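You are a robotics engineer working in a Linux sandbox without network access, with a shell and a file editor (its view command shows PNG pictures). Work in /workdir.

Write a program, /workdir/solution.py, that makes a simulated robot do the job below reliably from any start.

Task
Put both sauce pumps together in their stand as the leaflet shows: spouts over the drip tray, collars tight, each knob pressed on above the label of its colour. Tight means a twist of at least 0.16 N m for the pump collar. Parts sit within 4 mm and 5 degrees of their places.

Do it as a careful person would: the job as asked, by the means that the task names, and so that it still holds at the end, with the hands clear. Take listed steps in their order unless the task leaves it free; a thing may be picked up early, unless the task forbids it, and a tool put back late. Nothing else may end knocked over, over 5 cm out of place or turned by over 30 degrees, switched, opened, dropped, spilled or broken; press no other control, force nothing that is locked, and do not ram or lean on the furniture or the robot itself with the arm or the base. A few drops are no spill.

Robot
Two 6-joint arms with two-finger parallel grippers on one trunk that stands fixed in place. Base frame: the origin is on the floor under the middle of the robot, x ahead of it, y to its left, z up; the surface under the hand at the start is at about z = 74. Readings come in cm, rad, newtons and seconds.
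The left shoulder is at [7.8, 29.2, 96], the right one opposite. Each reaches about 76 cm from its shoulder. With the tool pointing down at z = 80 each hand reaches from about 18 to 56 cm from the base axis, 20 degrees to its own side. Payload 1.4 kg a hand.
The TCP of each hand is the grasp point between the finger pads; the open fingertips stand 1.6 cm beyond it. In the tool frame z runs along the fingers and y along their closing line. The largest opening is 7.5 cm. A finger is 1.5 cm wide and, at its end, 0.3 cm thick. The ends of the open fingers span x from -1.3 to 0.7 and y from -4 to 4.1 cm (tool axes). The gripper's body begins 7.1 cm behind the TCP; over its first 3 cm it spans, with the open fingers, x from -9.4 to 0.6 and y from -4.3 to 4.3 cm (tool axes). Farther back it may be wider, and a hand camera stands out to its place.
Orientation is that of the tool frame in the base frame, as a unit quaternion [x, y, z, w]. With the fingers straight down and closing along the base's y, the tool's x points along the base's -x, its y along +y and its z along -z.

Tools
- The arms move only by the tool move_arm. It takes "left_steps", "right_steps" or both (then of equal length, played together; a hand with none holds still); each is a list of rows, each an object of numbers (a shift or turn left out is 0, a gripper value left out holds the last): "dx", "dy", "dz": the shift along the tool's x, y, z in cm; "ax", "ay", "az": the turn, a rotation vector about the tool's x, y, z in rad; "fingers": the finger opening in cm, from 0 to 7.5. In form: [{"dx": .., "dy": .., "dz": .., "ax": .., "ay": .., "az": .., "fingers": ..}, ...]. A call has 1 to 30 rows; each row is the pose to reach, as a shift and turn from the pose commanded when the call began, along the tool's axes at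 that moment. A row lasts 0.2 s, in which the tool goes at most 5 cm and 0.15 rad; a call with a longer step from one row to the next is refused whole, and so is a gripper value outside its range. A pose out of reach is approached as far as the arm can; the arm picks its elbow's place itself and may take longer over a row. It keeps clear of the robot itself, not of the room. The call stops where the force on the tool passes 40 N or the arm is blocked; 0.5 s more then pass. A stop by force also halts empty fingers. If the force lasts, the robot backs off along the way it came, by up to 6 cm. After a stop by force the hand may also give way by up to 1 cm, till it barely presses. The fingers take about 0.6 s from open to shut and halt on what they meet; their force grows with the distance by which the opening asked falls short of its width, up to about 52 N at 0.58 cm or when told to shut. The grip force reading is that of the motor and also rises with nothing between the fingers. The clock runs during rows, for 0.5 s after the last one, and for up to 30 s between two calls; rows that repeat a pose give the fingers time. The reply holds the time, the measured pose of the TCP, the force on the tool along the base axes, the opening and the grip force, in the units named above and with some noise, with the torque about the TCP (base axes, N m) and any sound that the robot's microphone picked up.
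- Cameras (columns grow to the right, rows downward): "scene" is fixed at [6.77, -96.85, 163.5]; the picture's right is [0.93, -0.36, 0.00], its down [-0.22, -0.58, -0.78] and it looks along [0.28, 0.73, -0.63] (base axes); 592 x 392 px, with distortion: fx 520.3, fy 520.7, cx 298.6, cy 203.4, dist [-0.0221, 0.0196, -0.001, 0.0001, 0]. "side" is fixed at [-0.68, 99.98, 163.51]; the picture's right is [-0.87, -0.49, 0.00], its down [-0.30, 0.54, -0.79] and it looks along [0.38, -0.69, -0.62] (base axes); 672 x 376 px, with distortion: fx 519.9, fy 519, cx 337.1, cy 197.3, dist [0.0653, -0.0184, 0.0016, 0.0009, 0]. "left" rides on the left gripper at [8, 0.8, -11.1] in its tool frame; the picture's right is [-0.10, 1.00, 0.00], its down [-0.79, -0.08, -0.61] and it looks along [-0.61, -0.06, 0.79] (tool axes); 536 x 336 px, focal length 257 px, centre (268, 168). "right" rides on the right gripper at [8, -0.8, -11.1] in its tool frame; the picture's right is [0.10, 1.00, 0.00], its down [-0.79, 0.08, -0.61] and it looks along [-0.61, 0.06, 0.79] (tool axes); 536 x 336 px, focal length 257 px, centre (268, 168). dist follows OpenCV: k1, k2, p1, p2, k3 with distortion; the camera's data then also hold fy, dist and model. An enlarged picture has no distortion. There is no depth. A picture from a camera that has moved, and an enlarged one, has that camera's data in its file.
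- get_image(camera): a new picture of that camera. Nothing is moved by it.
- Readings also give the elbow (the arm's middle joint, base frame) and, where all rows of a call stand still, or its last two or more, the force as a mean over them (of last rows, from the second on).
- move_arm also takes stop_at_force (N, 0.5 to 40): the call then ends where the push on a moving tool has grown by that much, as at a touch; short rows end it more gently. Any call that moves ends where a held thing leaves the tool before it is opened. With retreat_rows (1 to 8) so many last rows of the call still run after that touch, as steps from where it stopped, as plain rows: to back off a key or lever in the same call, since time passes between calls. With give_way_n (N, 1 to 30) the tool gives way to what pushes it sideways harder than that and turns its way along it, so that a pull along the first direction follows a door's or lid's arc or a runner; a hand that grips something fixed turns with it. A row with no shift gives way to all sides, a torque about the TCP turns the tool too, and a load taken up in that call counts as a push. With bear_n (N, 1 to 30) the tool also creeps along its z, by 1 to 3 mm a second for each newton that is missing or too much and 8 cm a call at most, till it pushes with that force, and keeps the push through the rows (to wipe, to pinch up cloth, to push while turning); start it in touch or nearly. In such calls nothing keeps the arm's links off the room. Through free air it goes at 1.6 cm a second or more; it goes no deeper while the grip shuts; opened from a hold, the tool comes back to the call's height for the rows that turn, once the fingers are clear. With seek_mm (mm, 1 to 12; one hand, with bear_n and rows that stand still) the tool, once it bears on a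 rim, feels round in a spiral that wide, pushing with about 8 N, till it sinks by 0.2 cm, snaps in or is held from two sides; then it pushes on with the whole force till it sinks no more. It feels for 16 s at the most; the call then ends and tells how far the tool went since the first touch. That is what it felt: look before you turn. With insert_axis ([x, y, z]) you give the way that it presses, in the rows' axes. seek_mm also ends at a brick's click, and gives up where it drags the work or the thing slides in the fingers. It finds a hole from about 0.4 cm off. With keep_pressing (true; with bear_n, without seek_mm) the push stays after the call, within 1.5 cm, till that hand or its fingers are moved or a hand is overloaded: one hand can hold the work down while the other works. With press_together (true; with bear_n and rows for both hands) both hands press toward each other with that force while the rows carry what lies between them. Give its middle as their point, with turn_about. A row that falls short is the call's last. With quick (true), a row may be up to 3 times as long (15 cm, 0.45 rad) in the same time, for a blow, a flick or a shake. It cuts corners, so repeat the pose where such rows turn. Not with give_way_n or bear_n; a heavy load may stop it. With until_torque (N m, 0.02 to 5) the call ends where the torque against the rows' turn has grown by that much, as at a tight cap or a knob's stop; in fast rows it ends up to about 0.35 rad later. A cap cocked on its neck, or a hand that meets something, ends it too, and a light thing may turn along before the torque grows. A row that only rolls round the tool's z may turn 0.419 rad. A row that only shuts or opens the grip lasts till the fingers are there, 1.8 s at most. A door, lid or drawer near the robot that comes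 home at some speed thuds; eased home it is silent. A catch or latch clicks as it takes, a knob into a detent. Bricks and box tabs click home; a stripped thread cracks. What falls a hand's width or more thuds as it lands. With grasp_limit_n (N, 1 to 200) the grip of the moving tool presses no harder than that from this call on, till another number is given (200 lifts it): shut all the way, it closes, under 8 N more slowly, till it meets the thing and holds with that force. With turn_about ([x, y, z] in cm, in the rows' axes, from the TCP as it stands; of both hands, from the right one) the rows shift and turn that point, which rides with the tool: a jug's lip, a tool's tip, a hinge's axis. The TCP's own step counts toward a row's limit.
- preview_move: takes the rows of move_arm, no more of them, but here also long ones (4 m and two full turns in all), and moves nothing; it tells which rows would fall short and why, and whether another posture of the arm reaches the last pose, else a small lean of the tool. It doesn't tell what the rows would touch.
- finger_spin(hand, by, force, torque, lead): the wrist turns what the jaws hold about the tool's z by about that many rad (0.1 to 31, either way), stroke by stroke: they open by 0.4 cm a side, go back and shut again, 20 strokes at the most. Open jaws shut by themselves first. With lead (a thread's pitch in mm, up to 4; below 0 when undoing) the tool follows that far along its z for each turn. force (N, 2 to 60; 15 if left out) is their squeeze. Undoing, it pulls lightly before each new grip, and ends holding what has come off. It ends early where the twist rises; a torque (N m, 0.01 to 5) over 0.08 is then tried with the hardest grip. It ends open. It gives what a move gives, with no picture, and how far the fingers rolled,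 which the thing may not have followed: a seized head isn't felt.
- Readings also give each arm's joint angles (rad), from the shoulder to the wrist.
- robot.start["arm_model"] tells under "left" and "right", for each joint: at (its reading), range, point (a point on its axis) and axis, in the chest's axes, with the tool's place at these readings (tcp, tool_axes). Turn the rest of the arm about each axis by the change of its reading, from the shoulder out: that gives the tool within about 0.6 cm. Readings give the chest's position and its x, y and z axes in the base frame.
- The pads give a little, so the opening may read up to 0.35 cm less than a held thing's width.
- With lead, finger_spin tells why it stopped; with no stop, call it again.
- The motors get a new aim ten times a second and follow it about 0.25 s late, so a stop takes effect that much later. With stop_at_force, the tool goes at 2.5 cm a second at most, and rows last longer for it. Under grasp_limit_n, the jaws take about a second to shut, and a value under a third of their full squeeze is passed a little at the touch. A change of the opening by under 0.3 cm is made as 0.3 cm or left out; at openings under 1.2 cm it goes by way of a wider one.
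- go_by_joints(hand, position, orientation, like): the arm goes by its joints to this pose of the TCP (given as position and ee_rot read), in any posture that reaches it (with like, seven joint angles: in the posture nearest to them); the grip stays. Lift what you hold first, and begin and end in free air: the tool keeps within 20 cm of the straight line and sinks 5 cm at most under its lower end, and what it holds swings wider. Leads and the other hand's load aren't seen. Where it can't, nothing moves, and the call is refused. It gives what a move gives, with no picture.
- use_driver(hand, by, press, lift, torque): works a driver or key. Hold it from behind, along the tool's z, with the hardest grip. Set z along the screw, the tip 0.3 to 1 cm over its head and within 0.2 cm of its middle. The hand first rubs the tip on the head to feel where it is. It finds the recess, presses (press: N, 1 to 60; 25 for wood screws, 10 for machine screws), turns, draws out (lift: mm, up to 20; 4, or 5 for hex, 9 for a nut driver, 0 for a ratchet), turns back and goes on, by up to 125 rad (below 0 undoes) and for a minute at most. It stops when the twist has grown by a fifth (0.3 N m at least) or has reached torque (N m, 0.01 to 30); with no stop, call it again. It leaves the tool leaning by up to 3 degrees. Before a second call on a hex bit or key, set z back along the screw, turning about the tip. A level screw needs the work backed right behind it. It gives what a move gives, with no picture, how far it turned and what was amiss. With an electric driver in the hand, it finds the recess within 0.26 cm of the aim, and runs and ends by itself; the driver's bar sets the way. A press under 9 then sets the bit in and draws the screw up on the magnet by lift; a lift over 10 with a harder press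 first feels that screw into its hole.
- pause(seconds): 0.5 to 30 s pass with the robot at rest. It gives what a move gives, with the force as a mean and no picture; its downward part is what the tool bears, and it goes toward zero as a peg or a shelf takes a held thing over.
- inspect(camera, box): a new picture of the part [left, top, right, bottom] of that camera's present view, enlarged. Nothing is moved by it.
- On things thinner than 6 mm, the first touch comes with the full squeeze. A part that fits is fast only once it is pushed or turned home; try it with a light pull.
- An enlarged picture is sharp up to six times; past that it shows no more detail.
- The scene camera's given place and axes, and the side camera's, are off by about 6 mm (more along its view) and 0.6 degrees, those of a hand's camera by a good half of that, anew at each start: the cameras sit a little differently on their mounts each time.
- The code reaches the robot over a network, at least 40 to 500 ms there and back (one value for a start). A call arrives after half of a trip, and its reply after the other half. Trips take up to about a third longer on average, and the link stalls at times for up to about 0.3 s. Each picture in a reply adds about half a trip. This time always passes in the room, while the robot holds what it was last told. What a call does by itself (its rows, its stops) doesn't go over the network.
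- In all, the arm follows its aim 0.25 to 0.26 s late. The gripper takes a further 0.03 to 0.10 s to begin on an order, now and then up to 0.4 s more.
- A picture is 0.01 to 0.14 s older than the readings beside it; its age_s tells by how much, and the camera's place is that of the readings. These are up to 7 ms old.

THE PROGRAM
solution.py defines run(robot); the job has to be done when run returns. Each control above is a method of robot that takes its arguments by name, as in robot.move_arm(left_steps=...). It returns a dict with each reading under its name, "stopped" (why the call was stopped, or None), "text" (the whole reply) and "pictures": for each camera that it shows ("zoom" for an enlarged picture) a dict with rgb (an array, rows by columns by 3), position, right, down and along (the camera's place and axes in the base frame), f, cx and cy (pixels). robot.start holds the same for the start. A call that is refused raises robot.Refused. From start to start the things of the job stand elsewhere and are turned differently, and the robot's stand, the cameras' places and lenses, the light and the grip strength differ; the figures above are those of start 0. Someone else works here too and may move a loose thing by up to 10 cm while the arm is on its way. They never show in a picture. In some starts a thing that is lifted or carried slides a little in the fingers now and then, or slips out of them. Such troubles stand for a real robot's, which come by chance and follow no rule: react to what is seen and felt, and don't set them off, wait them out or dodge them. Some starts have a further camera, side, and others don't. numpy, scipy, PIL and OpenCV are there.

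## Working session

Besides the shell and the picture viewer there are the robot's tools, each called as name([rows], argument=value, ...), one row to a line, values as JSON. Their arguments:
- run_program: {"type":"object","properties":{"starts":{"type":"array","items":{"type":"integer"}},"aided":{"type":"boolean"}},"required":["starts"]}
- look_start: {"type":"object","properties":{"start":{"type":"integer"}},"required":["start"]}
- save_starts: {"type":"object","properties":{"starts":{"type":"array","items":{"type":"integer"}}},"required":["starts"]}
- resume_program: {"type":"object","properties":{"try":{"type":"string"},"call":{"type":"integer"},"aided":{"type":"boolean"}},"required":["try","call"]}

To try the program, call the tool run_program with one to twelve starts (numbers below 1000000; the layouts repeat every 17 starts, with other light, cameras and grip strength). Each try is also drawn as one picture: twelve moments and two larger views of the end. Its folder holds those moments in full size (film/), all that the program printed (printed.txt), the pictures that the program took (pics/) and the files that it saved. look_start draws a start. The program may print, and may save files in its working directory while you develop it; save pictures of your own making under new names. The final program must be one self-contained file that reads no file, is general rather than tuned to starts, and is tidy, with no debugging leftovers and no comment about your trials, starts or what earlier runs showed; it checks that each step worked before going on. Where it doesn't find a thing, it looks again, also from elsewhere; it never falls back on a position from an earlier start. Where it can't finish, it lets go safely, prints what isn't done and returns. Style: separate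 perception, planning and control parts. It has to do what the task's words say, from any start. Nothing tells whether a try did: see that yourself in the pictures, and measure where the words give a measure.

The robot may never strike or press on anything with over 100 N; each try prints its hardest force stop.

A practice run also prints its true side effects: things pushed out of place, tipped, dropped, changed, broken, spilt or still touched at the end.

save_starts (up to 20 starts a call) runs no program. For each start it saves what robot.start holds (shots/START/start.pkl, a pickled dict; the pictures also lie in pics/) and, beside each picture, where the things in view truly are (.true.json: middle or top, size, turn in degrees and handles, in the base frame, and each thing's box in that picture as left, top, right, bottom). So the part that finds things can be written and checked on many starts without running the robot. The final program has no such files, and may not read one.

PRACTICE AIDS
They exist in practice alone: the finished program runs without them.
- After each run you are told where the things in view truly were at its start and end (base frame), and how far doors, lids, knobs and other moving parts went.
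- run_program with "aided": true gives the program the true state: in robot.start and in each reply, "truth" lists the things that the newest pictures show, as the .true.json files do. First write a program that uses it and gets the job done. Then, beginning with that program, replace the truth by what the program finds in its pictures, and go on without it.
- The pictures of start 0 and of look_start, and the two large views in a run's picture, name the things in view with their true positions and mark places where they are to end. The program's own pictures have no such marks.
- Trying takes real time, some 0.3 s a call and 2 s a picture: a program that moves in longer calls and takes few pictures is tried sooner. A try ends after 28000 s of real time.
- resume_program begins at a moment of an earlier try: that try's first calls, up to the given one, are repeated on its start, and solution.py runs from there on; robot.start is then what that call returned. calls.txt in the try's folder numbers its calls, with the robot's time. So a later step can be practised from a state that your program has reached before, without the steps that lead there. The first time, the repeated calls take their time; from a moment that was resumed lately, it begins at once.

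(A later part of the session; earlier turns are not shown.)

```bash
cd /workdir; cat src/i_control.py src/k_job.py
```

```text
from h_planning import *  # build:drop

# ---------------------------------------------------------------- control


class Trouble(Exception):
    """A step did not work as planned."""


class Arm:
    """Drives one soft arm so that its hand gets to true poses.

    The command is the wanted joint readings, plus a learnt bias against sag, plus the offset that makes the
    joints' springs give a wanted force. A small tremor keeps the joints from sticking.
    """

    STIFFNESS = np.array([80.0, 80.0, 80.0, 10.0, 10.0, 10.0])
    TREMOR = np.array([9, 21, -19, 21, 12, 12]) / 1000
    SLACK = np.array([1.2, 4.5, 1.5, 1.5, 1.2, 1.2]) / 1000
    MOST_BIAS = np.array([8, 20, 20, 40, 25, 12]) / 1000

    def __init__(self, world, hand):
        self.world, self.hand, self.kinematics = world, hand, hand.kinematics
        self.command, self.bias, self.lead = hand.q.copy(), np.zeros(6), np.zeros(6)
        self.reply = world.robot.start

    def send(self, commands, fingers=None, **options):
        """Play these joint commands, a row each. Returns whether all rows ran."""
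        for first in range(0, len(commands), 30):
            rows, start = [], inverse(self.kinematics.forward(self.command))
            for q in commands[first:first + 30]:
                step = start @ self.kinematics.forward(q)
                rows.append(dict(zip(("dx", "dy", "dz", "ax", "ay", "az"), map(float, [*step[:3, 3], *rotvec(step)]))))
                if fingers is not None:
                    rows[-1]["fingers"] = float(fingers)
            self.call(self.world.robot.move_arm, **{self.hand.name + "_steps": rows}, **options)
            if self.reply["stopped"] or any("out of reach" in key for key in self.reply):
                self.stay()
                return False
            self.command = q
        return True

    def call(self, control, **arguments):
        try:
            self.reply = control(**arguments)
        except self.world.robot.Refused as refusal:
            raise Trouble(f"a move was refused ({refusal})") from refusal
        self.world.read(self.reply)

    def stay(self):
        """After a move that ended early, make the command agree with where the arm is."""
        self.command, T = self.hand.q.copy(), self.hand.nominal
        if not self.reply["stopped"]:
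            self.call(self.world.robot.go_by_joints, hand=self.hand.name, position=T[:3, 3].tolist(),
                      orientation=Rotation.from_matrix(T[:3, :3]).as_quat().tolist(),
                      like=list(self.reply[self.hand.name + "_joint angles"]))

    def go(self, commands, fingers=None):
        if not self.send(commands, fingers):
            raise Trouble("the arm was stopped on its way")

    def paced(self, path, speed):
        """Commands along a joint path at up to speed (cm a row), easing in and out."""
        path = np.vstack([self.command, path])
        poses = [self.kinematics.forward(q) for q in path]
        lengths = np.array([max(d, 30 * a, 1e-6) for d, a in map(gap, poses, poses[1:])])
        along = np.concatenate([[0], np.cumsum(lengths)])
        s = np.linspace(0, 1, 2 + int(1.25 * along[-1] / speed))[1:]
        s = s - 0.25 * np.sin(2 * math.pi * s) / (2 * math.pi)
        return np.column_stack([np.interp(s * along[-1], along, column) for column in path.T])

    def offset_for(self, q, wrench, at):
        """The command offset with which the hand exerts wrench (N, N m) at the point at."""
        points, axes, _ = self.kinematics.joints_in_space(q)
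        return (np.cross(axes, at - points) @ wrench[:3] / 100 + axes @ wrench[3:]) / self.STIFFNESS

    def shiver(self, commands, strength=1.0):
        """The commands with the tremor laid over them; it dies away at the last one."""
        sizes = np.concatenate([[0.5], np.full(len(commands) - 1, 0.9), np.linspace(1, 0.3, 7), [0]])
        commands = np.vstack([commands] + [commands[-1]] * 8)
        return commands + (sizes * (-1.0) ** np.arange(len(sizes))[::-1])[:, None] * strength * self.TREMOR

    def error(self, goal, point):
        """How far a point (tool frame) is from where goal would have it, and the turn that is missing."""
        T = self.hand.T
        return apply(goal, point) - apply(T, point), rotvec(goal[:3, :3] @ T[:3, :3].T)

    def joints_for(self, goal):
        q = self.hand.joints_for(goal)
        if self.kinematics.margin(q) < 0:
            raise Trouble("a pose is out of reach")
        return q

    def travel(self, goal, held=None, fingers=None):
        path = plan_path(self.world, self.hand, goal, held)
        if path is None:
            raise Trouble("there is no free way for the hand")
        self.lean_towards(path[-1] - path[max(-4, -len(path))])
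        self.go(self.paced(np.array(path) + self.bias, 2.5 if held else 3.5), fingers)

    def lean_towards(self, change):
        self.lead = np.where(np.abs(change) > 0.0016, self.SLACK * np.sign(change), self.lead)

    def glide(self, goal, speed=0.5, fingers=None, tremor=1.0, wrench=None, at=None):
        """Go straight to the goal, slowly; with a wrench, exert it there on the point at."""
        path = straight_path(self.hand, self.hand.T, goal)
        if path is None:
            raise Trouble("a pose is out of reach")
        self.lean_towards(path[-1] - self.hand.q)
        offset = 0 if wrench is None else self.offset_for(path[-1], np.array(wrench, float), at)
        commands = self.paced(np.array(path) + self.bias + self.lead + offset, speed)
        self.go(self.shiver(commands, tremor) if np.any(tremor) else commands, fingers)

    def bear(self, goal, newtons, at):
        self.glide(goal, 0.3, wrench=(0, 0, -newtons, 0, 0, 0), at=at)

    def follow(self, poses):
        """Go briskly through these poses."""
        self.go(self.paced(np.array([self.joints_for(T) for T in poses]) + self.bias, 3.0))

    def sweep(self, poses, force):
        """Go through these poses, a row each, while the pads exert this force."""
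        path = np.array([self.joints_for(T) for T in poses])
        lead = self.SLACK * np.tanh(np.gradient(path, axis=0) / 0.003)
        offsets = [self.offset_for(q, np.append(force, (0, 0, 0)), apply(T, PAD)) for q, T in zip(path, poses)]
        self.lead = lead[-1]
        self.go(self.shiver(path + self.bias + lead + offsets)[[*range(len(path) - 1), -1]])

    def push(self, at, newtons):
        """Press down on the point at and ease off again; returns whether something was heard to snap."""
        rest = self.hand.q + self.bias
        offset = self.offset_for(self.hand.q, np.array([0, 0, -newtons, 0, 0, 0]), at)
        share = np.concatenate([np.linspace(0.15, 1, 12), np.ones(4), np.linspace(1, 0, 9)])
        self.send(rest + share[:, None] * offset + 0.5 * (share > 0)[:, None] * np.outer((-1.0) ** np.arange(len(share)), self.TREMOR))
        return any(sound in str(self.reply.get("heard")) for sound in ("snap", "click"))

    def wrench(self, at):
        """The force and torque that the joints' springs exert on the point at."""
        springs = np.array([self.offset_for(self.hand.q, axis, at) for axis in np.eye(6)]).T
        usual, friction = np.diag(np.square([4, 4, 5, 0.15, 0.15, 1.0])), np.diag(np.square([2, 4, 3, 3, 2, 2]) / 1e6)
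        stretch = self.command - self.bias - self.lead - self.hand.q
        return usual @ springs.T @ np.linalg.solve(springs @ usual @ springs.T + friction, stretch)

    def withdraw(self):
        """Stop pushing, open the fingers a little and lift them off whatever they are at."""
        hand = self.hand
        if hand.T[2, 3] < TABLE + 19:
            self.send(self.paced([hand.q + self.bias], 1.0))
            self.set_fingers(min(OPEN, hand.opening + 1.5))
            path = straight_path(hand, hand.T, shifted(hand.T, 5 * UP))
            if path is not None:
                self.send(self.paced(np.array(path) + self.bias, 1.0))

    def learn(self, goal, gain=0.5):
        step = gain * np.clip(self.joints_for(goal) - self.hand.q, -0.015, 0.015)
        self.bias = np.clip(self.bias + step, -self.MOST_BIAS, self.MOST_BIAS)

    def settle(self, goal, point=(0, 0, 0), within=0.08, rounds=6):
        """Move on in free air until the point (tool frame) is near its place. Returns what is left."""
        for k in range(rounds + 1):
            shift, turn = self.error(goal, point)
            miss = max(np.linalg.norm(shift * [1, 1, 0.4]), 5 * np.linalg.norm(turn))
            self.trace(k, shift, turn, miss)  # build:drop
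            if k > 1 and miss > 0.9:
                raise Trouble("something holds the hand back")
            if miss < within or k == rounds:
                return miss
            off = np.abs(self.joints_for(goal) - self.hand.q) / self.TREMOR
            self.glide(goal, tremor=np.clip(off / 0.12, 0.3, 1) if k else 1.0)
            self.learn(goal)

    def trace(self, *what):  # build:drop
        pass  # build:drop

    def set_fingers(self, opening, limit=200.0):
        self.send([self.command] * 3, opening, grasp_limit_n=limit)
from j_skills import *  # build:drop

# ---------------------------------------------------------------- the job


class Job:
    """The leaflet's steps, each tried until it is seen to have worked."""

    KINDS = ("jar", "lid", "barrel", "plunger", "collar", "knob")
    TRIES = 10

    def __init__(self, robot):
        self.world = World(robot)
        self.worker = Worker(self.world)
        self.finder = self.worker.finder
        self.fitted, self.carry, self.failed = {}, None, []
        self.open_steps = ["the drip tray"] + [f"the {kind}s" for kind in self.KINDS]

    @property
    def stand(self):
        return self.world.of_kind("stand")[0]

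    def loose(self, *kinds):
        return [thing for thing in self.world.of_kind(*kinds or SUPPORTS) if thing not in self.fitted.values()]

    def do(self):
        self.worker.explore()
        if "stand" in self.finder.missing() or not self.finder.labels_read():
            raise Trouble("the stand and its labels were not found")
        self.checkpoint("explored")  # build:drop
        self.steps()

    def checkpoint(self, name):  # build:drop
        pass  # build:drop

    def steps(self):
        for kind in ("tray",) + self.KINDS:
            near = 1 if sum(thing.position[1] - self.stand.position[1] for thing in self.loose(kind)) > 0 else -1
            for side in (0,) if kind == "tray" else (-near, near):
                if (kind, side) not in self.fitted:
                    self.persist(self.fit, kind, side)
                    if kind == "collar":
                        self.checkpoint(f"placed{side}")  # build:drop
                        self.persist(self.tighten, side)
                    self.checkpoint(f"{kind}{side}")  # build:drop
            self.open_steps = [step for step in self.open_steps if kind not in step]
        for side in HANDS.values():
            self.persist(self.check, side)
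        self.worker.park_all()

    def persist(self, step, *arguments):
        """Repeat a step until it reports success, putting things right in between."""
        reason, self.failed = "a step did not work", []
        for _ in range(self.TRIES):
            try:
                if step(*arguments):
                    return
            except Trouble as trouble:
                reason = str(trouble)
                self.worker.log("TROUBLE", reason)  # build:drop
                self.recover(trouble)
        raise Trouble(reason)

    def recover(self, trouble):
        """Get the hands empty and clear."""
        carry, self.carry = self.carry, None
        if carry is not None and in_hand(carry.thing) and not carry.holds():
            trouble = Lost(carry.thing)
        elif carry is not None and in_hand(carry.thing) and not isinstance(trouble, Lost):
            try:
                carry.put_aside()
            except Trouble as further:
                trouble = further
        if isinstance(trouble, Lost):
            self.world.remove(trouble.thing)
        for thing in self.world.things:
            if isinstance(thing.carrier, Hand):
                thing.hand_to(None, [0.3, 0.3, 0.3, 0.05, 0.05, 0.05])
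        for arm in self.worker.arms.values():
            arm.withdraw()

    def choose(self, kind, side, seat):
        """The loose thing for this side: a knob by its colour, else one that is there already, or lies that way."""
        complete = lambda: kind not in self.finder.missing()
        self.worker.search(complete)
        things = self.loose(kind) if complete() else []
        if kind == "knob":
            match = lambda thing, side: thing.colour @ unit(self.finder.labels[side])
            things = [thing for thing in things if match(thing, side) > match(thing, -side)]
        if not things:
            raise Trouble(f"a {kind} was not found")
        return max(things, key=lambda thing: side * thing.position[1] + 200 * (gap(thing.T, seat)[0] < 3))

    def move(self, thing, transfer):
        self.worker.log("MOVE", thing, transfer)  # build:drop
        self.carry = Carry(self.worker, thing, transfer)
        try:
            return self.carry.run()
        except Trouble as trouble:
            self.failed += [] if isinstance(trouble, (Lost, Moved)) else [transfer]
            raise

    def set_aside(self, thing):
        transfer = way_aside(self.world, thing, self.failed)
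        if transfer is None:
            raise Trouble(f"the {thing.kind} is in the way and can't be moved")
        self.move(thing, transfer)

    def fit(self, kind, side):
        """Do what is next needed to get a thing of this kind into its place; returns whether it is there."""
        sockets = sockets_for(kind, side, self.fitted.get((SUPPORTS[kind], side), self.stand))
        thing = self.choose(kind, side, sockets[0].seat())
        others = [other for other in self.loose() if other is not thing]
        for other in others:
            if stands_under(other, sockets[0]):
                self.set_aside(other)
                return False
        route = best_route(self.world, thing, sockets, failed=self.failed)
        if not route:
            self.make_way(thing, sockets, others)
        elif self.move(thing, route[0]) and len(route) == 1:
            self.fitted[kind, side] = thing
        return (kind, side) in self.fitted

    def make_way(self, thing, sockets, others):
        """No hand can do it as things stand: draw the thing nearer, or move a neighbour that hinders."""
        pull = best_pull(self.world, thing)
        if pull is not None:
            return self.worker.draw_nearer(thing, pull)
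        nearness = lambda other: min(gap(other.T, T)[0] for T in (thing.T, sockets[0].seat()))
        for other in sorted(others, key=nearness)[:4]:
            if nearness(other) < 25 and (best_route(self.world, thing, sockets, [other]) or best_pull(self.world, thing, [other])):
                return self.set_aside(other)
        raise Trouble(f"the {thing.kind} can't be reached")

    def screwing(self, side):
        axis = lambda: apply(self.stand.T, (NECK_X, side * BAY_Y, 0))
        return Screwing(self.worker, self.fitted["collar", side], self.fitted["lid", side], axis)

    def tighten(self, side):
        self.screwing(side).tighten()
        return True

    def check(self, side):
        """Look at a finished pump, and straighten it if the last push has shifted it."""
        self.worker.park_all()
        parts = [self.fitted[kind, side] for kind in self.KINDS]
        self.worker.review(self.world.views(around(self.stand.T, 9, 3, 17)), parts + [self.stand])
        screwing = self.screwing(side)
        shift, turn = screwing.astray()
        self.worker.log("CHECK", side, round(shift, 2), round(math.degrees(turn), 1), [(inverse(self.stand.T) @ p.T)[:3, 3] for p in parts])  # build:drop
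        if shift > 0.25 or abs(turn) > 0.05:
            screwing.approach()
            screwing.straighten()
        return True

    def give_up(self, trouble):
        try:
            self.recover(trouble)
            self.worker.park_all()
        except Trouble as further:
            print(f"The hands could not be drawn back: {further}.")
        print(f"Stopped: {trouble}. Not done: {', '.join(self.open_steps) or 'the last check'}.")


def run(robot):
    job = Job(robot)
    try:
        job.do()
    except Trouble as trouble:
        job.give_up(trouble)
    else:
        print("Both pumps are put together.")
```

```bash
cd /workdir; cat src/j_skills.py
```

```text
from i_control import *  # build:drop
TR = []  # build:drop

# ---------------------------------------------------------------- skills: looking round


class Lost(Trouble):
    """A thing is not where it was thought to be."""

    def __init__(self, thing):
        super().__init__(f"the {thing.kind} is not where it was")
        self.thing = thing


class Moved(Trouble):
    """A thing was found a little way off, so that the plan for it no longer holds."""


def around(frame, radius, low, high):
    return apply(frame, [(x, y, z) for x in (-radius, radius) for y in (-radius, radius) for z in (low, high)])


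class Worker:
    """Both arms and all cameras."""

    VIEWS = ((30, 34, 101, 0, 10), (44, 20, 100, -25, 14), (54, 36, 98, 5, 25))
    MORE_VIEWS = ((36, 12, 100, -55, 10), (52, 22, 97, -50, 35), (32, 40, 98, -45, 30), (44, 40, 99, 20, 14), (24, 24, 98, -10, 8))

    def __init__(self, world):
        self.world, self.finder = world, Finder(world)
        self.arms = {hand: Arm(world, hand) for hand in world.hands.values()}
        self.fixed_cameras = [camera for camera in world.cameras.values() if camera.carrier is None]

    def log(self, *what):  # build:drop
        pass  # build:drop

    def park(self, hand, busy=()):
        """Draw the hand back, with its camera on the stand; or aside, if the other hand needs room for the poses busy."""
        base = hand.kinematics.base * [1, 1, 0]
        position = base + [19.8, 3 * hand.side, 96]
        toward = next((stand.position for stand in self.world.of_kind("stand")), (55, 0, 0)) - position
        goal = pose(position, tool_rotation(math.atan2(toward[1], toward[0]), 0.87))
        other, q = self.other(hand), hand.rough_joints(goal)
        postures = [other.rough_joints(shifted(T, rise * UP)) for T in busy for rise in (0, 6, 12)]
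        if any(posture is not None and arms_apart(hand, q, other, posture) < 15 for posture in postures):
            goal = flat_pose(*base, 0.9 * hand.side) @ pose(-base) @ goal
        if gap(goal, hand.T)[0] > 4:
            self.arms[hand].travel(goal, fingers=OPEN)

    def other(self, hand):
        return next(other for other in self.arms if other is not hand)

    def park_all(self):
        for hand in sorted(self.arms, key=lambda hand: hand.T[1, 3] * hand.side):
            self.park(hand)

    def make_room(self, hand, *goals):
        self.park(self.other(hand), [hand.T, *goals])

    def survey_from_afar(self):
        for camera in self.fixed_cameras:
            for middle in (-26, 26):
                self.finder.survey(camera, np.array(lattice((26, 55, 84), middle + np.array([-28, 0, 28]), TABLE + 3)))

    def visit(self, hand, views, until):
        for x, y, z, heading, pitch in views:
            if until():
                break
            try:
                self.arms[hand].travel(pose((x, y * hand.side, z), tool_rotation(math.radians(heading * hand.side), math.radians(pitch))))
            except Trouble:
                continue
            self.finder.survey(self.world.cameras[hand.name])
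        self.park(hand)

    def explore(self):
        """The first look round: it finds the things and the obstacles, and how the arms and cameras truly stand."""
        for hand in self.arms:
            self.world.find_fingers(hand)
        self.park_all()
        self.survey_from_afar()
        for hand in self.arms:
            self.visit(hand, self.VIEWS, until=lambda: False)
            self.finder.survey(self.world.cameras[hand.name])
        self.world.ground.explain(self.world.things)
        self.search(lambda: not self.finder.missing() and self.finder.labels_read())

    def search(self, found):
        """Look from ever more places until found() holds."""
        if found():
            return
        self.park_all()
        self.survey_from_afar()
        for views in (self.VIEWS, self.MORE_VIEWS):
            for hand in self.arms:
                self.visit(hand, views, until=found)
        self.world.ground.explain(self.world.things)

    def review(self, views, things):
        """Fit parts that a touch may have moved within their play."""
        def loosen(scale):
            for thing in things:
                thing.jolt(thing.T, scale * np.array(PLAY.get(thing.kind, np.zeros(6))))
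        return self.world.refit(views, things, loosen)

    def locate(self, views, thing, frame, sigmas):
        """Find a thing that may have moved by about sigmas, along and about the axes of frame."""
        support = self.world.refit(views, [thing], lambda scale: thing.jolt(frame, scale * np.array(sigmas)))
        if support.get(thing, 1) < 0.42:
            raise Lost(thing)

    def hover(self, hand, thing, tool, rise, opening):
        """Bring the hand over the pose tool (in the thing's frame), and see that the thing is still there."""
        planned, arm = thing.T, self.arms[hand]
        arm.travel(shifted(thing.T @ tool, rise * UP), fingers=opening)
        views = self.world.views(thing.points())
        self.world.fit(views, [other for other in self.world.things if other is not thing])
        self.locate(views, thing, flat_pose(*thing.position), [0.1, 0.1, 0, 0, 0, 0.015 * bool(thing.shape.period)])
        if gap(planned, thing.T)[0] > 1.2:
            raise Moved(f"the {thing.kind} has moved")
        arm.settle(shifted(thing.T @ tool, rise * UP), within=0.15, rounds=3)

    def draw_nearer(self, thing, pull):
        """Slide a thing that is too far away to be grasped; it has to be searched for afterwards."""
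        hand, arm = pull.hand, self.arms[pull.hand]
        self.make_room(hand, thing.T @ pull.tool)
        self.hover(hand, thing, pull.tool, 3, 0.0)
        start = thing.T @ pull.tool
        arm.settle(shifted(start, 0.5 * UP), within=0.12, rounds=3)
        arm.bear(start, 1, apply(start, PAD))
        self.log("pressed", TR, (inverse(start) @ hand.T)[:3, 3])  # build:drop
        arm.sweep([shifted(start, s * pull.shift) for s in np.linspace(0, 1, 24)], -1.0 * UP)
        self.log("pulled", hand.T[:3, 3] - start[:3, 3], pull.shift)  # build:drop
        arm.glide(shifted(hand.T, 4 * UP), 0.8)
        self.world.remove(thing)


PLAY = {"jar": [0.06, 0.06, 0.004, 0.001, 0.001, 0.008], "lid": [0.04, 0.04, 0.015, 0.002, 0.002, 0.01],
        "barrel": [0.01, 0.01, 0.015, 0.002, 0.002, 0], "plunger": [0.01, 0.01, 0.02, 0.004, 0.004, 0],
        "collar": [0.02, 0.02, 0.05, 0.005, 0.005, 0], "knob": [0.03, 0.03, 0.03, 0.005, 0.005, 0]}


# ---------------------------------------------------------------- skills: carrying and fitting


def heading_of(tool):
    return math.atan2(-tool[0, 1], tool[1, 1])


class Carry:
    """One hand takes a thing, brings it to a socket, fits it there and lets go."""

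    SLIP = [0.2, 0.01, 0.2, 0.005, 0.04, 0.005]
    SEATED = {"collar": 0.45, "knob": 0.35, "lid": 0.22}

    def __init__(self, worker, thing, transfer):
        self.worker, self.world, self.thing = worker, worker.world, thing
        self.hand, self.arm, self.grasp = transfer.hand, worker.arms[transfer.hand], transfer.pick
        self.placing = transfer.socket.seat() @ transfer.place.tool
        self.aim(transfer.socket, transfer.place.heading)

    def aim(self, socket, heading):
        self.socket, self.heading = socket, yaw_of(socket.seat()) + heading

    def run(self):
        """Returns whether the thing ended in its seat."""
        self.worker.make_room(self.hand, self.thing.T @ self.grasp.tool, self.placing)
        self.take()
        self.bring()
        self.insert()
        if self.thing.kind == "knob" and self.socket.support is not None:
            self.press()
        return self.let_go()

    def rise(self, tool):
        """How far the hand has to go up from this pose for its fingers to be clear of the thing."""
        return max(0.0, self.thing.points()[:, 2].max() - apply(tool, (0, 0, 1.6))[2]) + 2.2

    def take(self):
        thing, hand, arm, hold = self.thing, self.hand, self.arm, self.grasp.hold
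        tool = lambda: thing.T @ self.grasp.tool
        self.worker.hover(hand, thing, self.grasp.tool, self.rise(tool()), hold.opening)
        arm.glide(tool())
        self.world.fit(self.world.views(thing.points(), [self.world.cameras[hand.name]]), [thing])
        arm.settle(tool(), within=0.1, rounds=4)
        arm.set_fingers(0)
        self.worker.log("closed", hand.opening, TR)  # build:drop
        if not self.holds():
            raise Trouble(f"the fingers missed the {thing.kind}")
        self.attach()
        arm.glide(shifted(hand.T, 4 * UP), 1.0, tremor=0)

    def holds(self):
        return -0.4 < self.hand.opening - self.grasp.hold.width < 0.25 and self.hand.opening > 0.1

    def attach(self):
        """The pads have centred and squared the thing."""
        thing, hand, hold = self.thing, self.hand, self.grasp.hold
        thing.hand_to(hand, np.zeros(6))
        pads, into = hand.T @ pose(PAD), thing.value
        thing.jolt(pads, [0.06, 0.3, 0.06, 0.05, 0.012, 0.05])
        rows = thing.motion_in(hand, pads)
        matrix, residual = [rows[1]], [-apply(into, self.grasp.contact[:3, 3])[1]]
        for line in [UP] + [np.cross(self.grasp.tool[:3, 1], UP)] * bool(hold.headings):
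            matrix.append(np.cross(into[:3, :3] @ line, [0, 1, 0]) @ rows[3:])
            residual.append(-into[1, :3] @ line)
        self.world.belief.measure(np.array(matrix), np.array(residual), [0.04, 0.012, 0.015][:len(matrix)])

    def look(self):
        """See from all sides where the socket is, and where the thing sits in the fingers now."""
        if not self.holds():
            raise Lost(self.thing)
        views = self.world.views(self.scene())
        self.worker.review(views, self.socket.supports())
        self.worker.locate(views, self.thing, self.hand.T @ pose(PAD), self.SLIP)
        self.worker.log("in hand", (self.thing.value @ self.grasp.tool)[:3, 3], np.degrees(rotvec(self.thing.value @ self.grasp.tool)))  # build:drop

    def tool(self, height, offset=np.eye(4)):
        """The hand's pose that has the thing this high over its seat."""
        goal, out = self.socket.seat() @ offset @ pose(height * UP), inverse(self.thing.value)
        if self.thing.shape.period == 0:
            goal = goal @ flat_pose(0, 0, 0, self.heading - heading_of(goal @ out))
        return goal @ out

    def off_seat(self):
        return inverse(self.socket.seat()) @ self.thing.T

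    def height(self):
        return self.off_seat()[2, 3]

    def scene(self):
        """The points worth a close look: the thing and the socket's mouth."""
        socket, shape = self.socket, self.thing.shape
        mouth = socket.tip + socket.depth
        return np.vstack([self.thing.points(), around(socket.seat(), 0.6 * shape.radius if shape.period else 3, mouth - 3, mouth)])

    def line_up(self, height, offset=np.eye(4)):
        """Look from all sides, then steer the thing's tip to this height over the seat."""
        self.look()
        self.arm.settle(self.tool(height, offset), apply(self.thing.value, self.socket.tip * UP), 0.07)
        self.worker.log("lined up", TR, self.off_seat()[:3, 3], 10 * self.thing.doubt(self.socket.support, self.thing.T)[:3])  # build:drop

    def bring(self):
        socket, arm = self.socket, self.arm
        mouth = socket.tip + socket.depth
        arm.travel(self.tool(mouth + 2.5), self.thing)
        self.worker.make_room(self.hand, self.tool(0))
        self.look()
        arm.glide(self.tool(mouth + 0.8))
        arm.learn(self.tool(mouth + 0.8))
        if socket.support is not None:
            self.line_up(mouth + 0.5)
        if socket.tip:
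            arm.settle(self.tool(socket.depth + 0.5), apply(self.thing.value, socket.tip * UP), 0.07)

    def sink(self, offset):
        """Let the thing down step by step; returns whether it got to its seat."""
        arm, depth = self.arm, self.socket.depth
        while self.height() > 0.15:
            before = self.height()
            step = 0.8 if before > depth - 0.4 else min(2.0, before + 0.2)
            arm.glide(self.tool(before - step, offset), 0.4)
            self.worker.log("down", self.off_seat()[:3, 3], step)  # build:drop
            if before - self.height() < 0.6 * step and self.height() > 0.15:
                before = self.height()
                arm.bear(self.tool(before - 0.15, offset), 3, self.thing.position)
                self.worker.log("bear", self.off_seat()[:3, 3])  # build:drop
                if before - self.height() < 0.25:
                    return self.height() < self.SEATED.get(self.thing.kind, 0.3)
        arm.bear(self.tool(self.height() - 0.1, offset), 3, self.thing.position)
        return True

    def insert(self):
        offset = np.eye(4)
        for miss in range(7):
            if self.sink(offset) or self.socket.support is None:
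                return
            height = self.height() + 0.6
            self.arm.glide(self.tool(height))
            size, angle = 0.06 * min(miss, 3), 2.4 * miss
            offset = flat_pose(size * math.cos(angle), size * math.sin(angle), 0, 0.07 * size * (-1) ** miss)
            self.line_up(height, offset)
        raise Trouble(f"the {self.thing.kind} does not go in")

    def press(self):
        """Push straight down, ever harder, until the thing snaps home."""
        for newtons in (17, 22, 28):
            if self.arm.push(self.thing.position, newtons):
                return
            self.line_up(self.height())
        raise Trouble(f"the {self.thing.kind} does not snap on")

    def let_go(self):
        thing, arm, socket = self.thing, self.arm, self.socket
        arm.glide(self.hand.T)
        thing.hand_to(socket.support, np.zeros(6))
        arm.set_fingers(self.grasp.hold.opening)
        arm.glide(shifted(self.hand.T, self.rise(self.hand.T) * UP), 0.8)
        sway = np.array([0.12, 0.12, 0.25, 0.03, 0.03, 0.015 * bool(thing.shape.period)])
        if socket.support is None:
            thing.jolt(thing.T, 3 * sway)
            self.rest()
            sway[2:5] = 0
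        views = self.world.views(self.scene())
        self.worker.review(views, socket.supports())
        self.worker.locate(views, thing, thing.T, sway)
        off = self.off_seat()
        self.worker.log("released", off[:3, 3], np.degrees(rotvec(off)))  # build:drop
        if abs(off[2, 3]) > self.SEATED.get(thing.kind, 0.3) or tilt_of(off) > (0.045 if thing.shape.period else 0.1):
            return False
        self.rest()
        return np.hypot(*off[:2, 3]) < 0.6

    def put_aside(self):
        """Set the held thing down wherever this grip allows."""
        relief, best = Relief(self.world), (math.inf, None, None)
        for spot in table_spots(self.thing, relief):
            for heading in np.radians([0] if self.thing.shape.period else range(-60, 61, 20)):
                self.aim(spot.socket, heading)
                cost = grasp_cost(self.hand, relief, self.tool(0), self.grasp.hold, 6)
                best = min(best, (cost, spot.socket, heading), key=lambda option: option[0])
        if best[1] is None:
            raise Trouble(f"there is no place to set the {self.thing.kind} down")
        self.aim(*best[1:])
        self.bring()
        self.insert()
        self.let_go()

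    def rest(self):
        """The thing stands level in its seat."""
        off, frame = self.off_seat(), pose(self.thing.position, self.socket.seat()[:3, :3])
        rows = self.thing.motion_in(self.socket.support, frame)[2:5]
        sigmas = [0.02, 0.003, 0.003] if self.socket.support is None else [0.3 * self.SEATED.get(self.thing.kind, 0.2), 0.015, 0.015]
        self.world.belief.measure(rows, np.array([-off[2, 3], off[1, 2], -off[0, 2]]), sigmas)


# ---------------------------------------------------------------- skills: screwing


class Screwing:
    """Turns a collar down with a grip so light that the fingers slip once it is tight, then tests the twist."""

    LEAD, HOME = 0.31, 1.7
    LIGHT_GRIP, FIRM_GRIP, TEST_TWIST, LEAST_TWIST = 10.0, 25.0, 0.42, 0.3

    def __init__(self, worker, collar, lid, axis):
        self.worker, self.world, self.collar, self.lid, self.axis = worker, worker.world, collar, lid, axis
        self.hold = HOLDS["collar"][0]
        sweep = best_sweep(self.world, collar)
        if sweep is None:
            raise Trouble("no hand can turn the collar")
        self.hand, self.pitch, self.first, self.last = sweep
        self.arm, self.middle = worker.arms[self.hand], (self.first + self.last) / 2
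        self.stack = [collar, lid, lid.carrier, lid.carrier.carrier]
        self.worker.log("sweep", self.hand.name, np.degrees(sweep[1:]))  # build:drop

    def tool(self, heading, position=None):
        return flat_pose(*(self.collar.position if position is None else position)) @ Grasp(self.hold, heading, self.pitch).tool

    def on_axis(self, turned=0.0):
        """Where the collar belongs in the stand, at the height it has after turning by so much."""
        return np.append(self.axis()[:2], self.collar.position[2] + self.LEAD * turned / (2 * math.pi))

    def height(self):
        return apply(inverse(self.lid.T), self.collar.position)[2]

    def look(self, everyone=True):
        cameras = None if everyone else [self.world.cameras[self.hand.name]]
        self.worker.review(self.world.views(around(self.collar.T, 6, -2, 4), cameras), self.stack)

    def approach(self):
        self.worker.make_room(self.hand, self.tool(self.first), self.tool(self.last))
        self.arm.travel(shifted(self.tool(self.middle), 5 * UP), fingers=self.hold.opening)
        self.look()
        self.arm.settle(shifted(self.tool(self.middle), 5 * UP), within=0.2, rounds=2)
        self.arm.glide(self.tool(self.middle))

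    def leave(self):
        self.swing_to(self.middle)
        self.arm.glide(shifted(self.hand.T, 6 * UP), 0.8)
        self.look()

    def swing_to(self, heading):
        now = heading_of(self.hand.T)
        if abs(heading - now) > 0.1:
            self.arm.follow([self.tool(h) for h in np.linspace(now, heading, 2 + int(abs(heading - now) / 0.1))[1:]])

    def grip(self, heading, newtons):
        self.swing_to(heading)
        self.arm.settle(self.tool(heading), within=0.15, rounds=3)
        self.arm.set_fingers(0, newtons)
        if abs(self.hand.opening - self.hold.width) > 0.4:
            raise Trouble("the fingers missed the collar")

    def release(self):
        self.arm.glide(self.hand.T)
        self.arm.set_fingers(self.hold.opening)

    def stroke(self, start, end, grip, push):
        self.grip(start, grip)
        headings = np.linspace(start, end, 2 + int(abs(end - start) / 0.08))
        drift = (self.collar.position - self.on_axis()) * np.linspace(1, -3, len(headings)).clip(0)[:, None]
        self.arm.sweep([self.tool(h, self.on_axis(h - start) + d) for h, d in zip(headings, drift)], -push * UP)
        self.release()
        sinking = self.LEAD * (end - start) / (2 * math.pi)
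        self.collar.nudge(np.array([0, 0, max(sinking, min(0, self.HOME - self.height())), 0, 0, 0]))
        self.look(everyone=False)
        self.worker.log("stroke", TR, "grip %.0f height %.2f" % (grip, self.height()), self.collar.position - self.on_axis())  # build:drop

    def withstands(self):
        """Whether the collar, firmly held, twice bears a good twist without giving way."""
        self.grip(self.middle + 0.15, self.FIRM_GRIP)
        at, twists = self.collar.position, []
        while len(twists) < 6 and min(twists[-2:] + [len(twists) - 1]) < self.LEAST_TWIST:
            self.arm.glide(self.tool(heading_of(self.hand.T)), wrench=(0, 0, -2, 0, 0, -self.TEST_TWIST), at=at)
            twists.append(-self.arm.wrench(at)[5])
            TR.append(round(self.arm.reply[self.hand.name + "_wrist_torque"][2], 2))  # build:drop
        self.worker.log("twists", np.array(twists), TR[-len(twists):])  # build:drop
        self.release()
        self.look()
        return min(twists[-2:]) >= self.LEAST_TWIST

    def tighten(self):
        self.collar.hand_to(self.lid, np.zeros(6))
        self.approach()
        grip, heights = self.LIGHT_GRIP, [self.height()]
        for count in range(60):
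            home = self.height() < self.HOME + 0.04
            self.stroke(self.first, max(self.last, self.first - 0.9) if home else self.last, grip, 4 if self.height() > 2.1 else 2)
            if count % 5 == 4:
                self.look()
            heights.append(self.height())
            if home or self.stalled(heights):
                heights = [self.height()]
                if not self.withstands():
                    grip = min(1.15 * grip, 1.6 * self.LIGHT_GRIP)
                elif self.height() > self.HOME + 0.2:
                    self.back_off()
                else:
                    return self.straighten()
        raise Trouble("the collar does not get tight")

    def stalled(self, heights):
        """Whether the last turn has failed to bring the collar down."""
        strokes = 1 + int(5 / (self.first - self.last))
        return len(heights) > strokes and heights[-1 - strokes] - heights[-1] < 0.08

    def back_off(self):
        """Undo a collar that has jammed on its way."""
        for _ in range(1 + int(5 / (self.first - self.last))):
            self.stroke(self.last, self.first, self.FIRM_GRIP, 1)

    def astray(self):
        """How far the pump is from the middle of its bay, and by how much it is turned."""
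        return np.linalg.norm(self.collar.position - self.on_axis()), wrap(yaw_of(self.lid.T) - yaw_of(self.stack[-1].T))

    def straighten(self):
        """Bring the jar back to the middle of its play, by the collar."""
        for _ in range(4):
            shift, turn = self.astray()
            self.worker.log("astray", round(shift, 2), round(math.degrees(turn), 1))  # build:drop
            if shift < 0.13 and abs(turn) < 0.025:
                break
            self.grip(self.middle, self.LIGHT_GRIP)
            moved = flat_pose(*self.on_axis(), -turn) @ inverse(flat_pose(*self.collar.position))
            self.arm.bear(moved @ self.hand.T, 1, self.collar.position)
            self.release()
            self.lid.value = inverse(self.lid.carrier.T) @ moved @ self.lid.T
            self.lid.jolt(self.collar.T, [0.1, 0.1, 0, 0, 0, 0.025])
            self.look()
        self.leave()
```

```bash
cd /workdir; cat dev/dbg.py; cat dev/sum.sh; cat /tmp/t.py; ls dev runs | head -150; diff /tmp/src_034/h_planning.py src/h_planning.py | head -5
```

```text
"""dev hooks for the whole job"""
import os; os.environ.setdefault('OPENBLAS_NUM_THREADS','1')
import sys,time,pickle,signal,traceback; sys.path[:0]=['/workdir/src','/workdir/dev']
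import j_skills,k_job
from k_job import *
from models import from_truth
from ex import watchdog
cv2.setNumThreads(1); np.set_printoptions(precision=2,suppress=True,linewidth=250)
N=[0]; R=[None]; T0=time.time(); TR=j_skills.TR
OUT=open('log.txt','a',buffering=1) if 'runs' in os.getcwd() else sys.stdout
def P(*a): print(f'[{R[0].n if R[0] else 0}]',*a,file=OUT)
def note(self,a,good):
    if not a.views or not a.things: return
    N[0]+=1; ims=[]
    for c,pic in a.views.items():
        im=pic.rgb[...,::-1].copy()
        for (cc,t),o in a.outlines.items():
            for p in o.pixels if cc is c else (): cv2.circle(im,tuple(np.rint(p*16).astype(int)),11,(0,255,0) if good else (0,0,255),-1,cv2.LINE_AA,4)
        ims.append(cv2.resize(im,(im.shape[1]*336//im.shape[0],336),interpolation=cv2.INTER_AREA))
    cv2.imwrite(f'v{R[0].n:04d}_{N[0]:04d}.jpg',np.hstack(ims),[1,80])
    name=lambda t:getattr(t,'kind','fing')[:4]
    P(f'     v{N[0]} {"".join(c.name[:2] for c in a.views)} s{a.score:.2f} u{a.surprise:.1f}','' if good else 'REJ',' '.join(name(t)+'/'.join('%.0f'%(100*m) for (c,tt),m in a.met.items() if tt is t) for t in list(a.support)[:5]))
def audit(world):
    """compare the belief with the truth, where there is one"""
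    out=[]
    for t in world.things:
        c=[x for x in R[0].truth or () if x['name'].endswith(t.kind) and any(k in x['name'] for k in('pump','sauce','drip')) and t.kind in CENTRE]
        if c and R[0].n-R[0].told<6:
            p=apply(t.T,CENTRE[t.kind]); x=min(c,key=lambda x:np.linalg.norm(p-x['centre'])); d=x['centre']-p
            if np.linalg.norm(d)<12: out.append((t,d,x))
    return out
CENTRE=dict(jar=(0,0,4),lid=(-1.85,0,2.8),barrel=(0,0,5.05),plunger=(0,0,6.7),tray=(0,0,.9),collar=(0,0,1.4),knob=(0,0,1.5))
_locate=Worker.locate
def locate(s,views,thing,*a):
    try: _locate(s,views,thing,*a)
    finally:
        A=audit(s.world); off=np.median([d for _,d,_ in A],0) if len(A)>2 else 0
        for t,d,x in A:
            if t is thing: P('     truth' if np.linalg.norm(d-off)<.35 else 'OFF TRUTH',t.kind,(d-off),'tilt',x.get('tilt'),round(np.degrees(tilt_of(t.T))))
Worker.locate=locate
World.note=note
_refit=World.refit; DUMPS=[0]
def refit(s,views,things,loosen):
    before=s.belief.save(); sup=_refit(s,views,things,loosen)
    if min(sup.values(),default=1)<.6 and DUMPS[0]<6 and R[0]:
        DUMPS[0]+=1; after=s.belief.save(); s.belief.restore(before); r=s.robot; s.robot=None; g=s.ground; s.ground=None
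        for t in s.things: t.shape=None
        raw={c:(cv2.imencode('.png',p.rgb)[1],p.f,p.centre,p.stated) for c,p in views.items()}
        pickle.dump((s,raw,things,R[0].truth),open(f'poor_{R[0].n:04d}_{DUMPS[0]}.pkl','wb')); s.robot=r; s.ground=g
        for t in s.things: t.shape=SHAPES[t.kind]
        s.belief.restore(after)
    return sup
World.refit=refit
def load_poor(path):
    w,raw,things,truth=pickle.load(open(path,'rb'))
    for t in w.things: t.shape=SHAPES[t.kind]
    views={c:Picture(dict(rgb=cv2.imdecode(b,1),f=f,cx=ce[0]+.5,cy=ce[1]+.5,position=S[:3,3],right=S[:3,0],down=S[:3,1],along=S[:3,2])) for c,(b,f,ce,S) in raw.items()}
    return w,views,things,truth
def _log(s,*a):
    if a[0]=='MOVE':
        _,t,tr=a; S=tr.socket.seat()
        a=('MOVE',t.kind,t.position.round(),round(np.degrees(yaw_of(t.T))),'tilt',round(np.degrees(tilt_of(t.T))),'cost %.1f'%tr.cost,tr.hand.name,'p',round(np.degrees(tr.pick.pitch)),'h',round(np.degrees(wrap(yaw_of(t.T)+tr.pick.heading))),round(np.degrees(wrap(yaw_of(S)+tr.place.heading))),'to',S[:3,3].round(),round(np.degrees(yaw_of(S))),'t%.0f'%(time.time()-T0))
    P(*a) if str(a[0]).isupper() else P('  ',*a)
    if a[0]=='TROUBLE': print(R[0].n,*a)
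Worker.log=_log
def _trace(s,k,sh,tu,miss):
    if k==0: TR.clear()
    TR.append(round(10*float(miss),1))
Arm.trace=_trace
Finder.verdict=lambda s,kind,thing,score,rough,fine:P('   FOUND' if fine>.6 else '   no   ',kind,thing.position.round(1),'tilt %.0f %.2f %.2f %.2f'%(np.degrees(tilt_of(thing.T)),score,rough,fine))
class Counted:
    def __init__(s,robot,n=0): s._r=robot; s.n=n; s.start=robot.start; s.Refused=robot.Refused; s.truth=robot.start.get('truth'); s.told=n; R[0]=s
    def __getattr__(s,name):
        f=getattr(s._r,name)
        def g(**k):
            r=f(**k); s.n+=1
            if r.get('truth'): s.truth=[x for x in (s.truth or ()) if s.n-s.told<2 and not any(x['name']==y['name'] and np.linalg.norm(np.subtract(x['centre'],y['centre']))<1.5 for y in r['truth'])]+r['truth']; s.told=s.n
            if r.get('heard'): P('HEARD',r['heard'])
            if any('out of reach' in k for k in r): P('SHORT')
            if r.get('stopped'): P('STOP',r['stopped'][:150])
            return r
        return g
def draw_ground(w,name='ground.png'):
    Rf=Relief(w); h=np.clip((Rf.layers[0]-74)*9,0,255).astype(np.uint8); im=cv2.applyColorMap(h,cv2.COLORMAP_JET); im[(h==0)&~Rf.table]=0
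    cv2.imwrite(name,im[::-1,::-1])
def checkpoint(job,name):
    w=job.world; r=w.robot; w.robot=None; c=job.carry; job.carry=None
    if name=='explored': draw_ground(w)
    for a in job.worker.arms.values(): a.reply={k:v for k,v in a.reply.items() if k not in('pictures','truth')}
    for t in w.things: t.shape=None
    pickle.dump((job,r.n),open(f'state_{r.n:04d}_{name}.pkl','wb')); w.robot=r; job.carry=c
    for t in w.things: t.shape=SHAPES[t.kind]
    P('SAVED',name)
    if name in STOP: raise SystemExit
STOP=set()
Job.checkpoint=checkpoint
def load(robot,path):
    job,n=pickle.load(open(path,'rb')); job.failed=[]; job.world.robot=Counted(robot,n) if robot else None
    for t in job.world.things: t.shape=SHAPES[t.kind]
    return job
def main(robot,state=None,limit=2400,no_side=False,then=None):
    watchdog(limit)
    if state: job=load(robot,state)
    else:
        if no_side: robot.start['pictures'].pop('side',None)
        job=Job(Counted(robot))
    try:
        (then(job) if then else job.steps() if state else job.do()); print('DONE',R[0].n,round(time.time()-T0),round(time.process_time()))
    except Trouble as e:
        P(traceback.format_exc()); job.give_up(e)
    except SystemExit as e: print('EXIT',e,R[0].n)
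#!/bin/bash
# usage: sum.sh RUN
for d in /workdir/runs/$1_start*; do echo "== $(basename $d) $(tail -1 $d/printed.txt | cut -c1-100)"; grep -hE "TROUBLE|SHORT|STOP|OFF TRUTH|HEARD (thud|crack)|twists|CHECK|pulled" $d/log.txt | cut -c1-${2:-110} | head -${3:-14}; done
import sys,glob; sys.path.insert(0,'/workdir/dev')
from dbg import *
for path,kind in [('runs/034_start47/state_0037_explored.pkl','collar'),('runs/034_start47/state_0364_plunger1.pkl','collar'),('runs/031_start6/state_0181_jar1.pkl','lid'),('runs/031_start10/state_0161_jar-1.pkl','lid')]:
    job=load(None,path); w=job.world
    c=max(w.of_kind(kind),key=lambda t:t.position[0]); t=time.time(); p=best_pull(w,c,w.of_kind('jar') if 'explored' in path else ())
    if p: T=c.T@p.tool; print(path[5:16],c.position,p.hand.name,T[:3,3],'pitch %.0f head %.0f'%(np.degrees(np.arccos(-T[2,2])),np.degrees(np.arctan2(T[1,2],T[0,2]))),'yz %.2f'%T[2,1],'depth %.2f'%hooked(c,T[:3,:3])[0],p.shift,'ease %.2f'%ease(p.hand,T),'%.1f s'%(time.time()-t))
    else: print(path,None,time.time()-t)
job=load(None,'runs/034_start25/'+[f for f in sorted(os.listdir('runs/034_start25')) if 'lid' in f][-1]); w=job.world
rng=np.random.default_rng(0); D=np.degrees
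for kind in FALLEN:
    th=w.of_kind(kind)[0]; T0=th.value.copy()
    for rest in FALLEN[kind]:
        for k in range(4):
            Rf=Relief(w,[th])
            while True:
                T=flat_pose(rng.uniform(32,62),rng.uniform(-40,40),TABLE,rng.uniform(-3.14,3.14))@rest
                if Rf.table_room()[Rf.cells(apply(T,th.shape.surface(1.)))].min()>1.5: break
            th.value=T; t=time.time(); r=best_route(w,th,[])
            print(kind,'tilt %.0f'%D(tilt_of(T)),T[:2,3].round(),'dir %.0f'%D(np.arctan2(T[1,2],T[0,2])),[f"{x.hand.name[0]} c{x.cost:.1f} p{D(x.pick.pitch):.0f} w{x.pick.hold.width} to{x.socket.seat()[:2,3].round()} h{D(wrap(x.place.heading)):.0f}" for x in r],'%.1f s'%(time.time()-t))
    th.value=T0
dev:
__pycache__
aid.py
armerr.py
b3.py
build.py
bundle.py
bundle2.py
dbg.py
ex.py
fing.py
fing2.py
fit1.py
hyper.py
hyper2.py
idv.py
lidfit.py
lidpics.py
lidv.py
models.py
models2.py
mont.py
ortho.py
screw1.py
stub.py
sum.sh
t1.py
t2.py
t3.py
t4.py
t_kin.py
t_scan.py
viz.py

runs:
002_start0
003_start0
004_start0
005_start0
006_start0
007_start0
008_start0
009_start0
010_start0
010_start10
010_start4
011_start13
011_start2
011_start7
012_start0
013_start0
014_start0
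015_start0
016_start0
017_start0
018_start0
019_start0
020_start0
021_start0
022_start0
023_start0
024_start0
025_start17
025_start18
025_start19
025_start20
025_start21
025_start23
025_start26
025_start27
025_start30
026_start17
026_start18
026_start20
026_start27
027_start34
027_start35
027_start37
027_start39
028_start39
028_start51
028_start53
028_start58
028_start59
028_start60
028_start62
028_start63
029_start53
030_start53
031_start10
031_start4
031_start6
031_start63
032_start6
033_start6
034_start22
034_start25
034_start29
034_start31
034_start36
034_start38
034_start44
034_start47
94c94
<     """A way to hold a kind of thing.
---
>     """A way to hold a kind of thing that stands upright.
102a103,116
```

```bash
cd /workdir; grep -l "left the tool" runs/*/log.txt; for f in $(grep -l "left the tool" runs/*/log.txt); do echo == $f; grep -B12 -A6 "left the tool" $f | grep -v "  v[0-9]" | cut -c1-170; done | head -70
```

```text
runs/027_start34/log.txt
runs/027_start37/log.txt
runs/028_start60/log.txt
runs/034_start38/log.txt
runs/034_start44/log.txt
== runs/027_start34/log.txt
[1246]      v right x1.4 s0.88 u0.9  coll90 lid84 jar96 stan98
[1246]    stroke [1.9, 0.8] twist 0.11 height 1.70 [-0.11 -0.11  0.  ]
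[1254]      v right x1.4 s0.84 u1.1  coll89 lid78 jar81 stan99
[1254]    stroke [1.8, 1.9, 0.8] twist 0.19 height 1.70 [-0.1  -0.09  0.  ]
[1261]      v right x1.4 s0.85 u0.9  coll87 lid81 jar97 stan97
[1261]    stroke [2.3, 0.8] twist 0.15 height 1.70 [-0.09 -0.1   0.  ]
[1268]      v right x1.4 s0.88 u0.9  coll90 lid86 jar97 stan97
[1268]    stroke [1.8, 0.7] twist 0.20 height 1.71 [-0.13 -0.11  0.  ]
[1269]      v right x1.4 s0.87 u0.4  coll89 lid84 jar84 stan96
[1270]      v scene x5.9 s0.84 u1.1  coll83 lid73 jar68 stan94
[1271]      v left x6.0 s0.82 u0.5  coll79 lid85 jar59 stan95
[1272]      v side x5.8 s0.84 u1.0  coll42 lid81 jar63 stan91
[1276] STOP stopped in row 25 (right hand): the held thing left the tool; the commanded pose is now the measured one
[1279]      v right x1.2 s0.40 u2.2  coll33 lid50 jar5 stan61
[1279]    stroke [2.1, 1.3] twist -0.09 height 1.68 [-0.12 -0.22  0.  ]
[1288]      v right x1.4 s0.88 u1.2  coll90 lid87 jar84 stan92
[1288]    stroke [5.6, 2.8, 3.5, 1.1] twist 0.23 height 1.71 [-0.1  -0.11  0.  ]
[1296]      v right x1.4 s0.85 u0.9  coll82 lid87 jar77 stan90
[1296]    stroke [3.4, 1.9, 0.3] twist 0.30 height 1.71 [-0.08 -0.11  0.  ]
== runs/027_start37/log.txt
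[668]    stroke [2.1, 0.2] twist 0.22 height 1.70 [-0.06 -0.13  0.  ]
[675]      v right x1.3 s0.79 u1.0  coll76 lid77 jar86 stan95
[675]    stroke [2.2, 0.4] twist 0.18 height 1.70 [-0.07 -0.13  0.  ]
[676]      v right x1.3 s0.81 u0.2  coll78 lid79 jar90 stan98
[677]      v scene x6.0 s0.77 u0.9  coll63 lid74 jar78 stan85
[678]      v left x6.0 s0.83 u1.1  coll74 lid84 jar70 stan94
[686]      v right x1.3 s0.80 u1.0  coll74 lid79 jar98 stan98
[686]    stroke [2.3, 1.8, 0.7] twist 0.14 height 1.70 [-0.05 -0.13  0.  ]
[693]      v right x1.3 s0.77 u2.1  coll75 lid78 jar67 stan86
[693]    stroke [1.8, 0.5] twist 0.13 height 1.69 [ 0.12 -0.15  0.  ]
[699]      v right x1.4 s0.78 u1.4  coll72 lid82 stan99
[699]    stroke [1.5] twist 0.21 height 1.68 [-0.01 -0.14  0.  ]
[703] STOP stopped in row 29 (right hand): the held thing left the tool; the commanded pose is now the measured one
[706]      v right x1.3 s0.54 u5.3  coll66 lid25 stan82
[706]    stroke [2.3, 0.5] twist 0.01 height 1.69 [-0.37  0.35  0.  ]
[707]      v right x1.2 s0.56 u0.9  coll69 lid25 stan79
[708]      v scene x6.0 s0.58 u1.7  coll59 lid36 jar31 stan80
[709]      v left x6.0 s0.70 u2.1  coll77 lid55 jar79 stan93
[718]      v right x1.3 s0.79 u4.8  coll76 lid78 stan98
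[718]    stroke [6.1, 3.7, 2.6, 2.4] twist 0.29 height 1.72 [-0.14 -0.09  0.  ]
[722] STOP stopped in row 20 (right hand): the held thing left the tool; the commanded pose is now the measured one
[725]      v right x1.1 s0.57 u4.7  coll68 lid35
[725]    stroke [2.6, 0.9] twist -0.06 height 1.72 [-0.35  0.37  0.  ]
[732]      v right x1.3 s0.78 u4.3  coll72 lid78 stan98
[732]    stroke [3.4, 1.4] twist 0.33 height 1.73 [-0.09 -0.09  0.  ]
[739]      v right x1.4 s0.77 u1.5  coll73 lid77 stan99
[739]    stroke [2.2, 1.2] twist 0.28 height 1.71 [-0.06 -0.14  0.  ]
== runs/028_start60/log.txt
[159]      truth jar [-0.03 -0.01 -0.  ] tilt 0 0
[159]    released [ 0.18  0.08 -0.01] [-0.17 -0.23  0.52]
[159] SAVED jar-1
[159] MOVE lid [ 65. -30.  74.] 0 tilt 0 cost 2.5 right p 46 h 20 21 to [57. -4. 82.] 1 t148
[164]      truth lid [-0.21 -0.09  0.02] tilt 0 0
[172]    closed 3.46 [1.4, 1.3, 0.6]
[173] STOP stopped in row 6 (right hand): the held thing left the tool; the commanded pose is now the measured one
[173] TROUBLE the arm was stopped on its way
[179]    FOUND lid [ 64.2 -29.5  74. ] tilt 0 1.05 0.90 0.63
== runs/034_start38/log.txt
[64]    down [ 0.18 -0.01  0.01] 0.8
[72]      truth tray [ 0.   -0.   -0.01] tilt 0 0
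[72]    released [-0.12  0.1  -0.01] [0.   0.09 0.03]
[72] SAVED tray0
[72] MOVE jar [66. 18. 74.] 84 tilt 0 cost 4.0 left p 50 h -6 -90 to [62.  7. 74.] 0 t56
[77]      truth jar [ 0.06 -0.06 -0.01] tilt 0 0
[81]    closed 0.26 [1.0]
[82] STOP stopped in row 7 (left hand): the held thing left the tool; the commanded pose is now the measured one
[82] TROUBLE the arm was stopped on its way
== runs/034_start44/log.txt
[264]      truth lid [0.   0.01 0.06] tilt 1 1
```

```bash
cd /workdir; ls runs/034_start44 | head -20; sed -n 280,290p runs/034_start44/calls.txt | cut -c1-250; grep -n "left the tool" runs/034_start38/calls.txt | cut -c1-200
```

```text
calls.txt
film
film.png
ground.png
log.txt
pics
printed.txt
solution.py
state_0039_explored.pkl
state_0076_tray0.pkl
state_0114_jar1.pkl
state_0156_jar-1.pkl
state_0243_lid1.pkl
v0001_0001.jpg
v0002_0002.jpg
v0005_0003.jpg
v0006_0004.jpg
v0006_0005.jpg
v0007_0006.jpg
v0007_0007.jpg
280 511.6 s move_arm
281 514.0 s move_arm
282 519.2 s move_arm
283 519.4 s inspect
284 522.0 s move_arm
285 523.4 s move_arm
286 525.2 s move_arm
287 529.2 s move_arm
288 530.0 s move_arm
289 531.4 s move_arm
290 533.5 s move_arm
```

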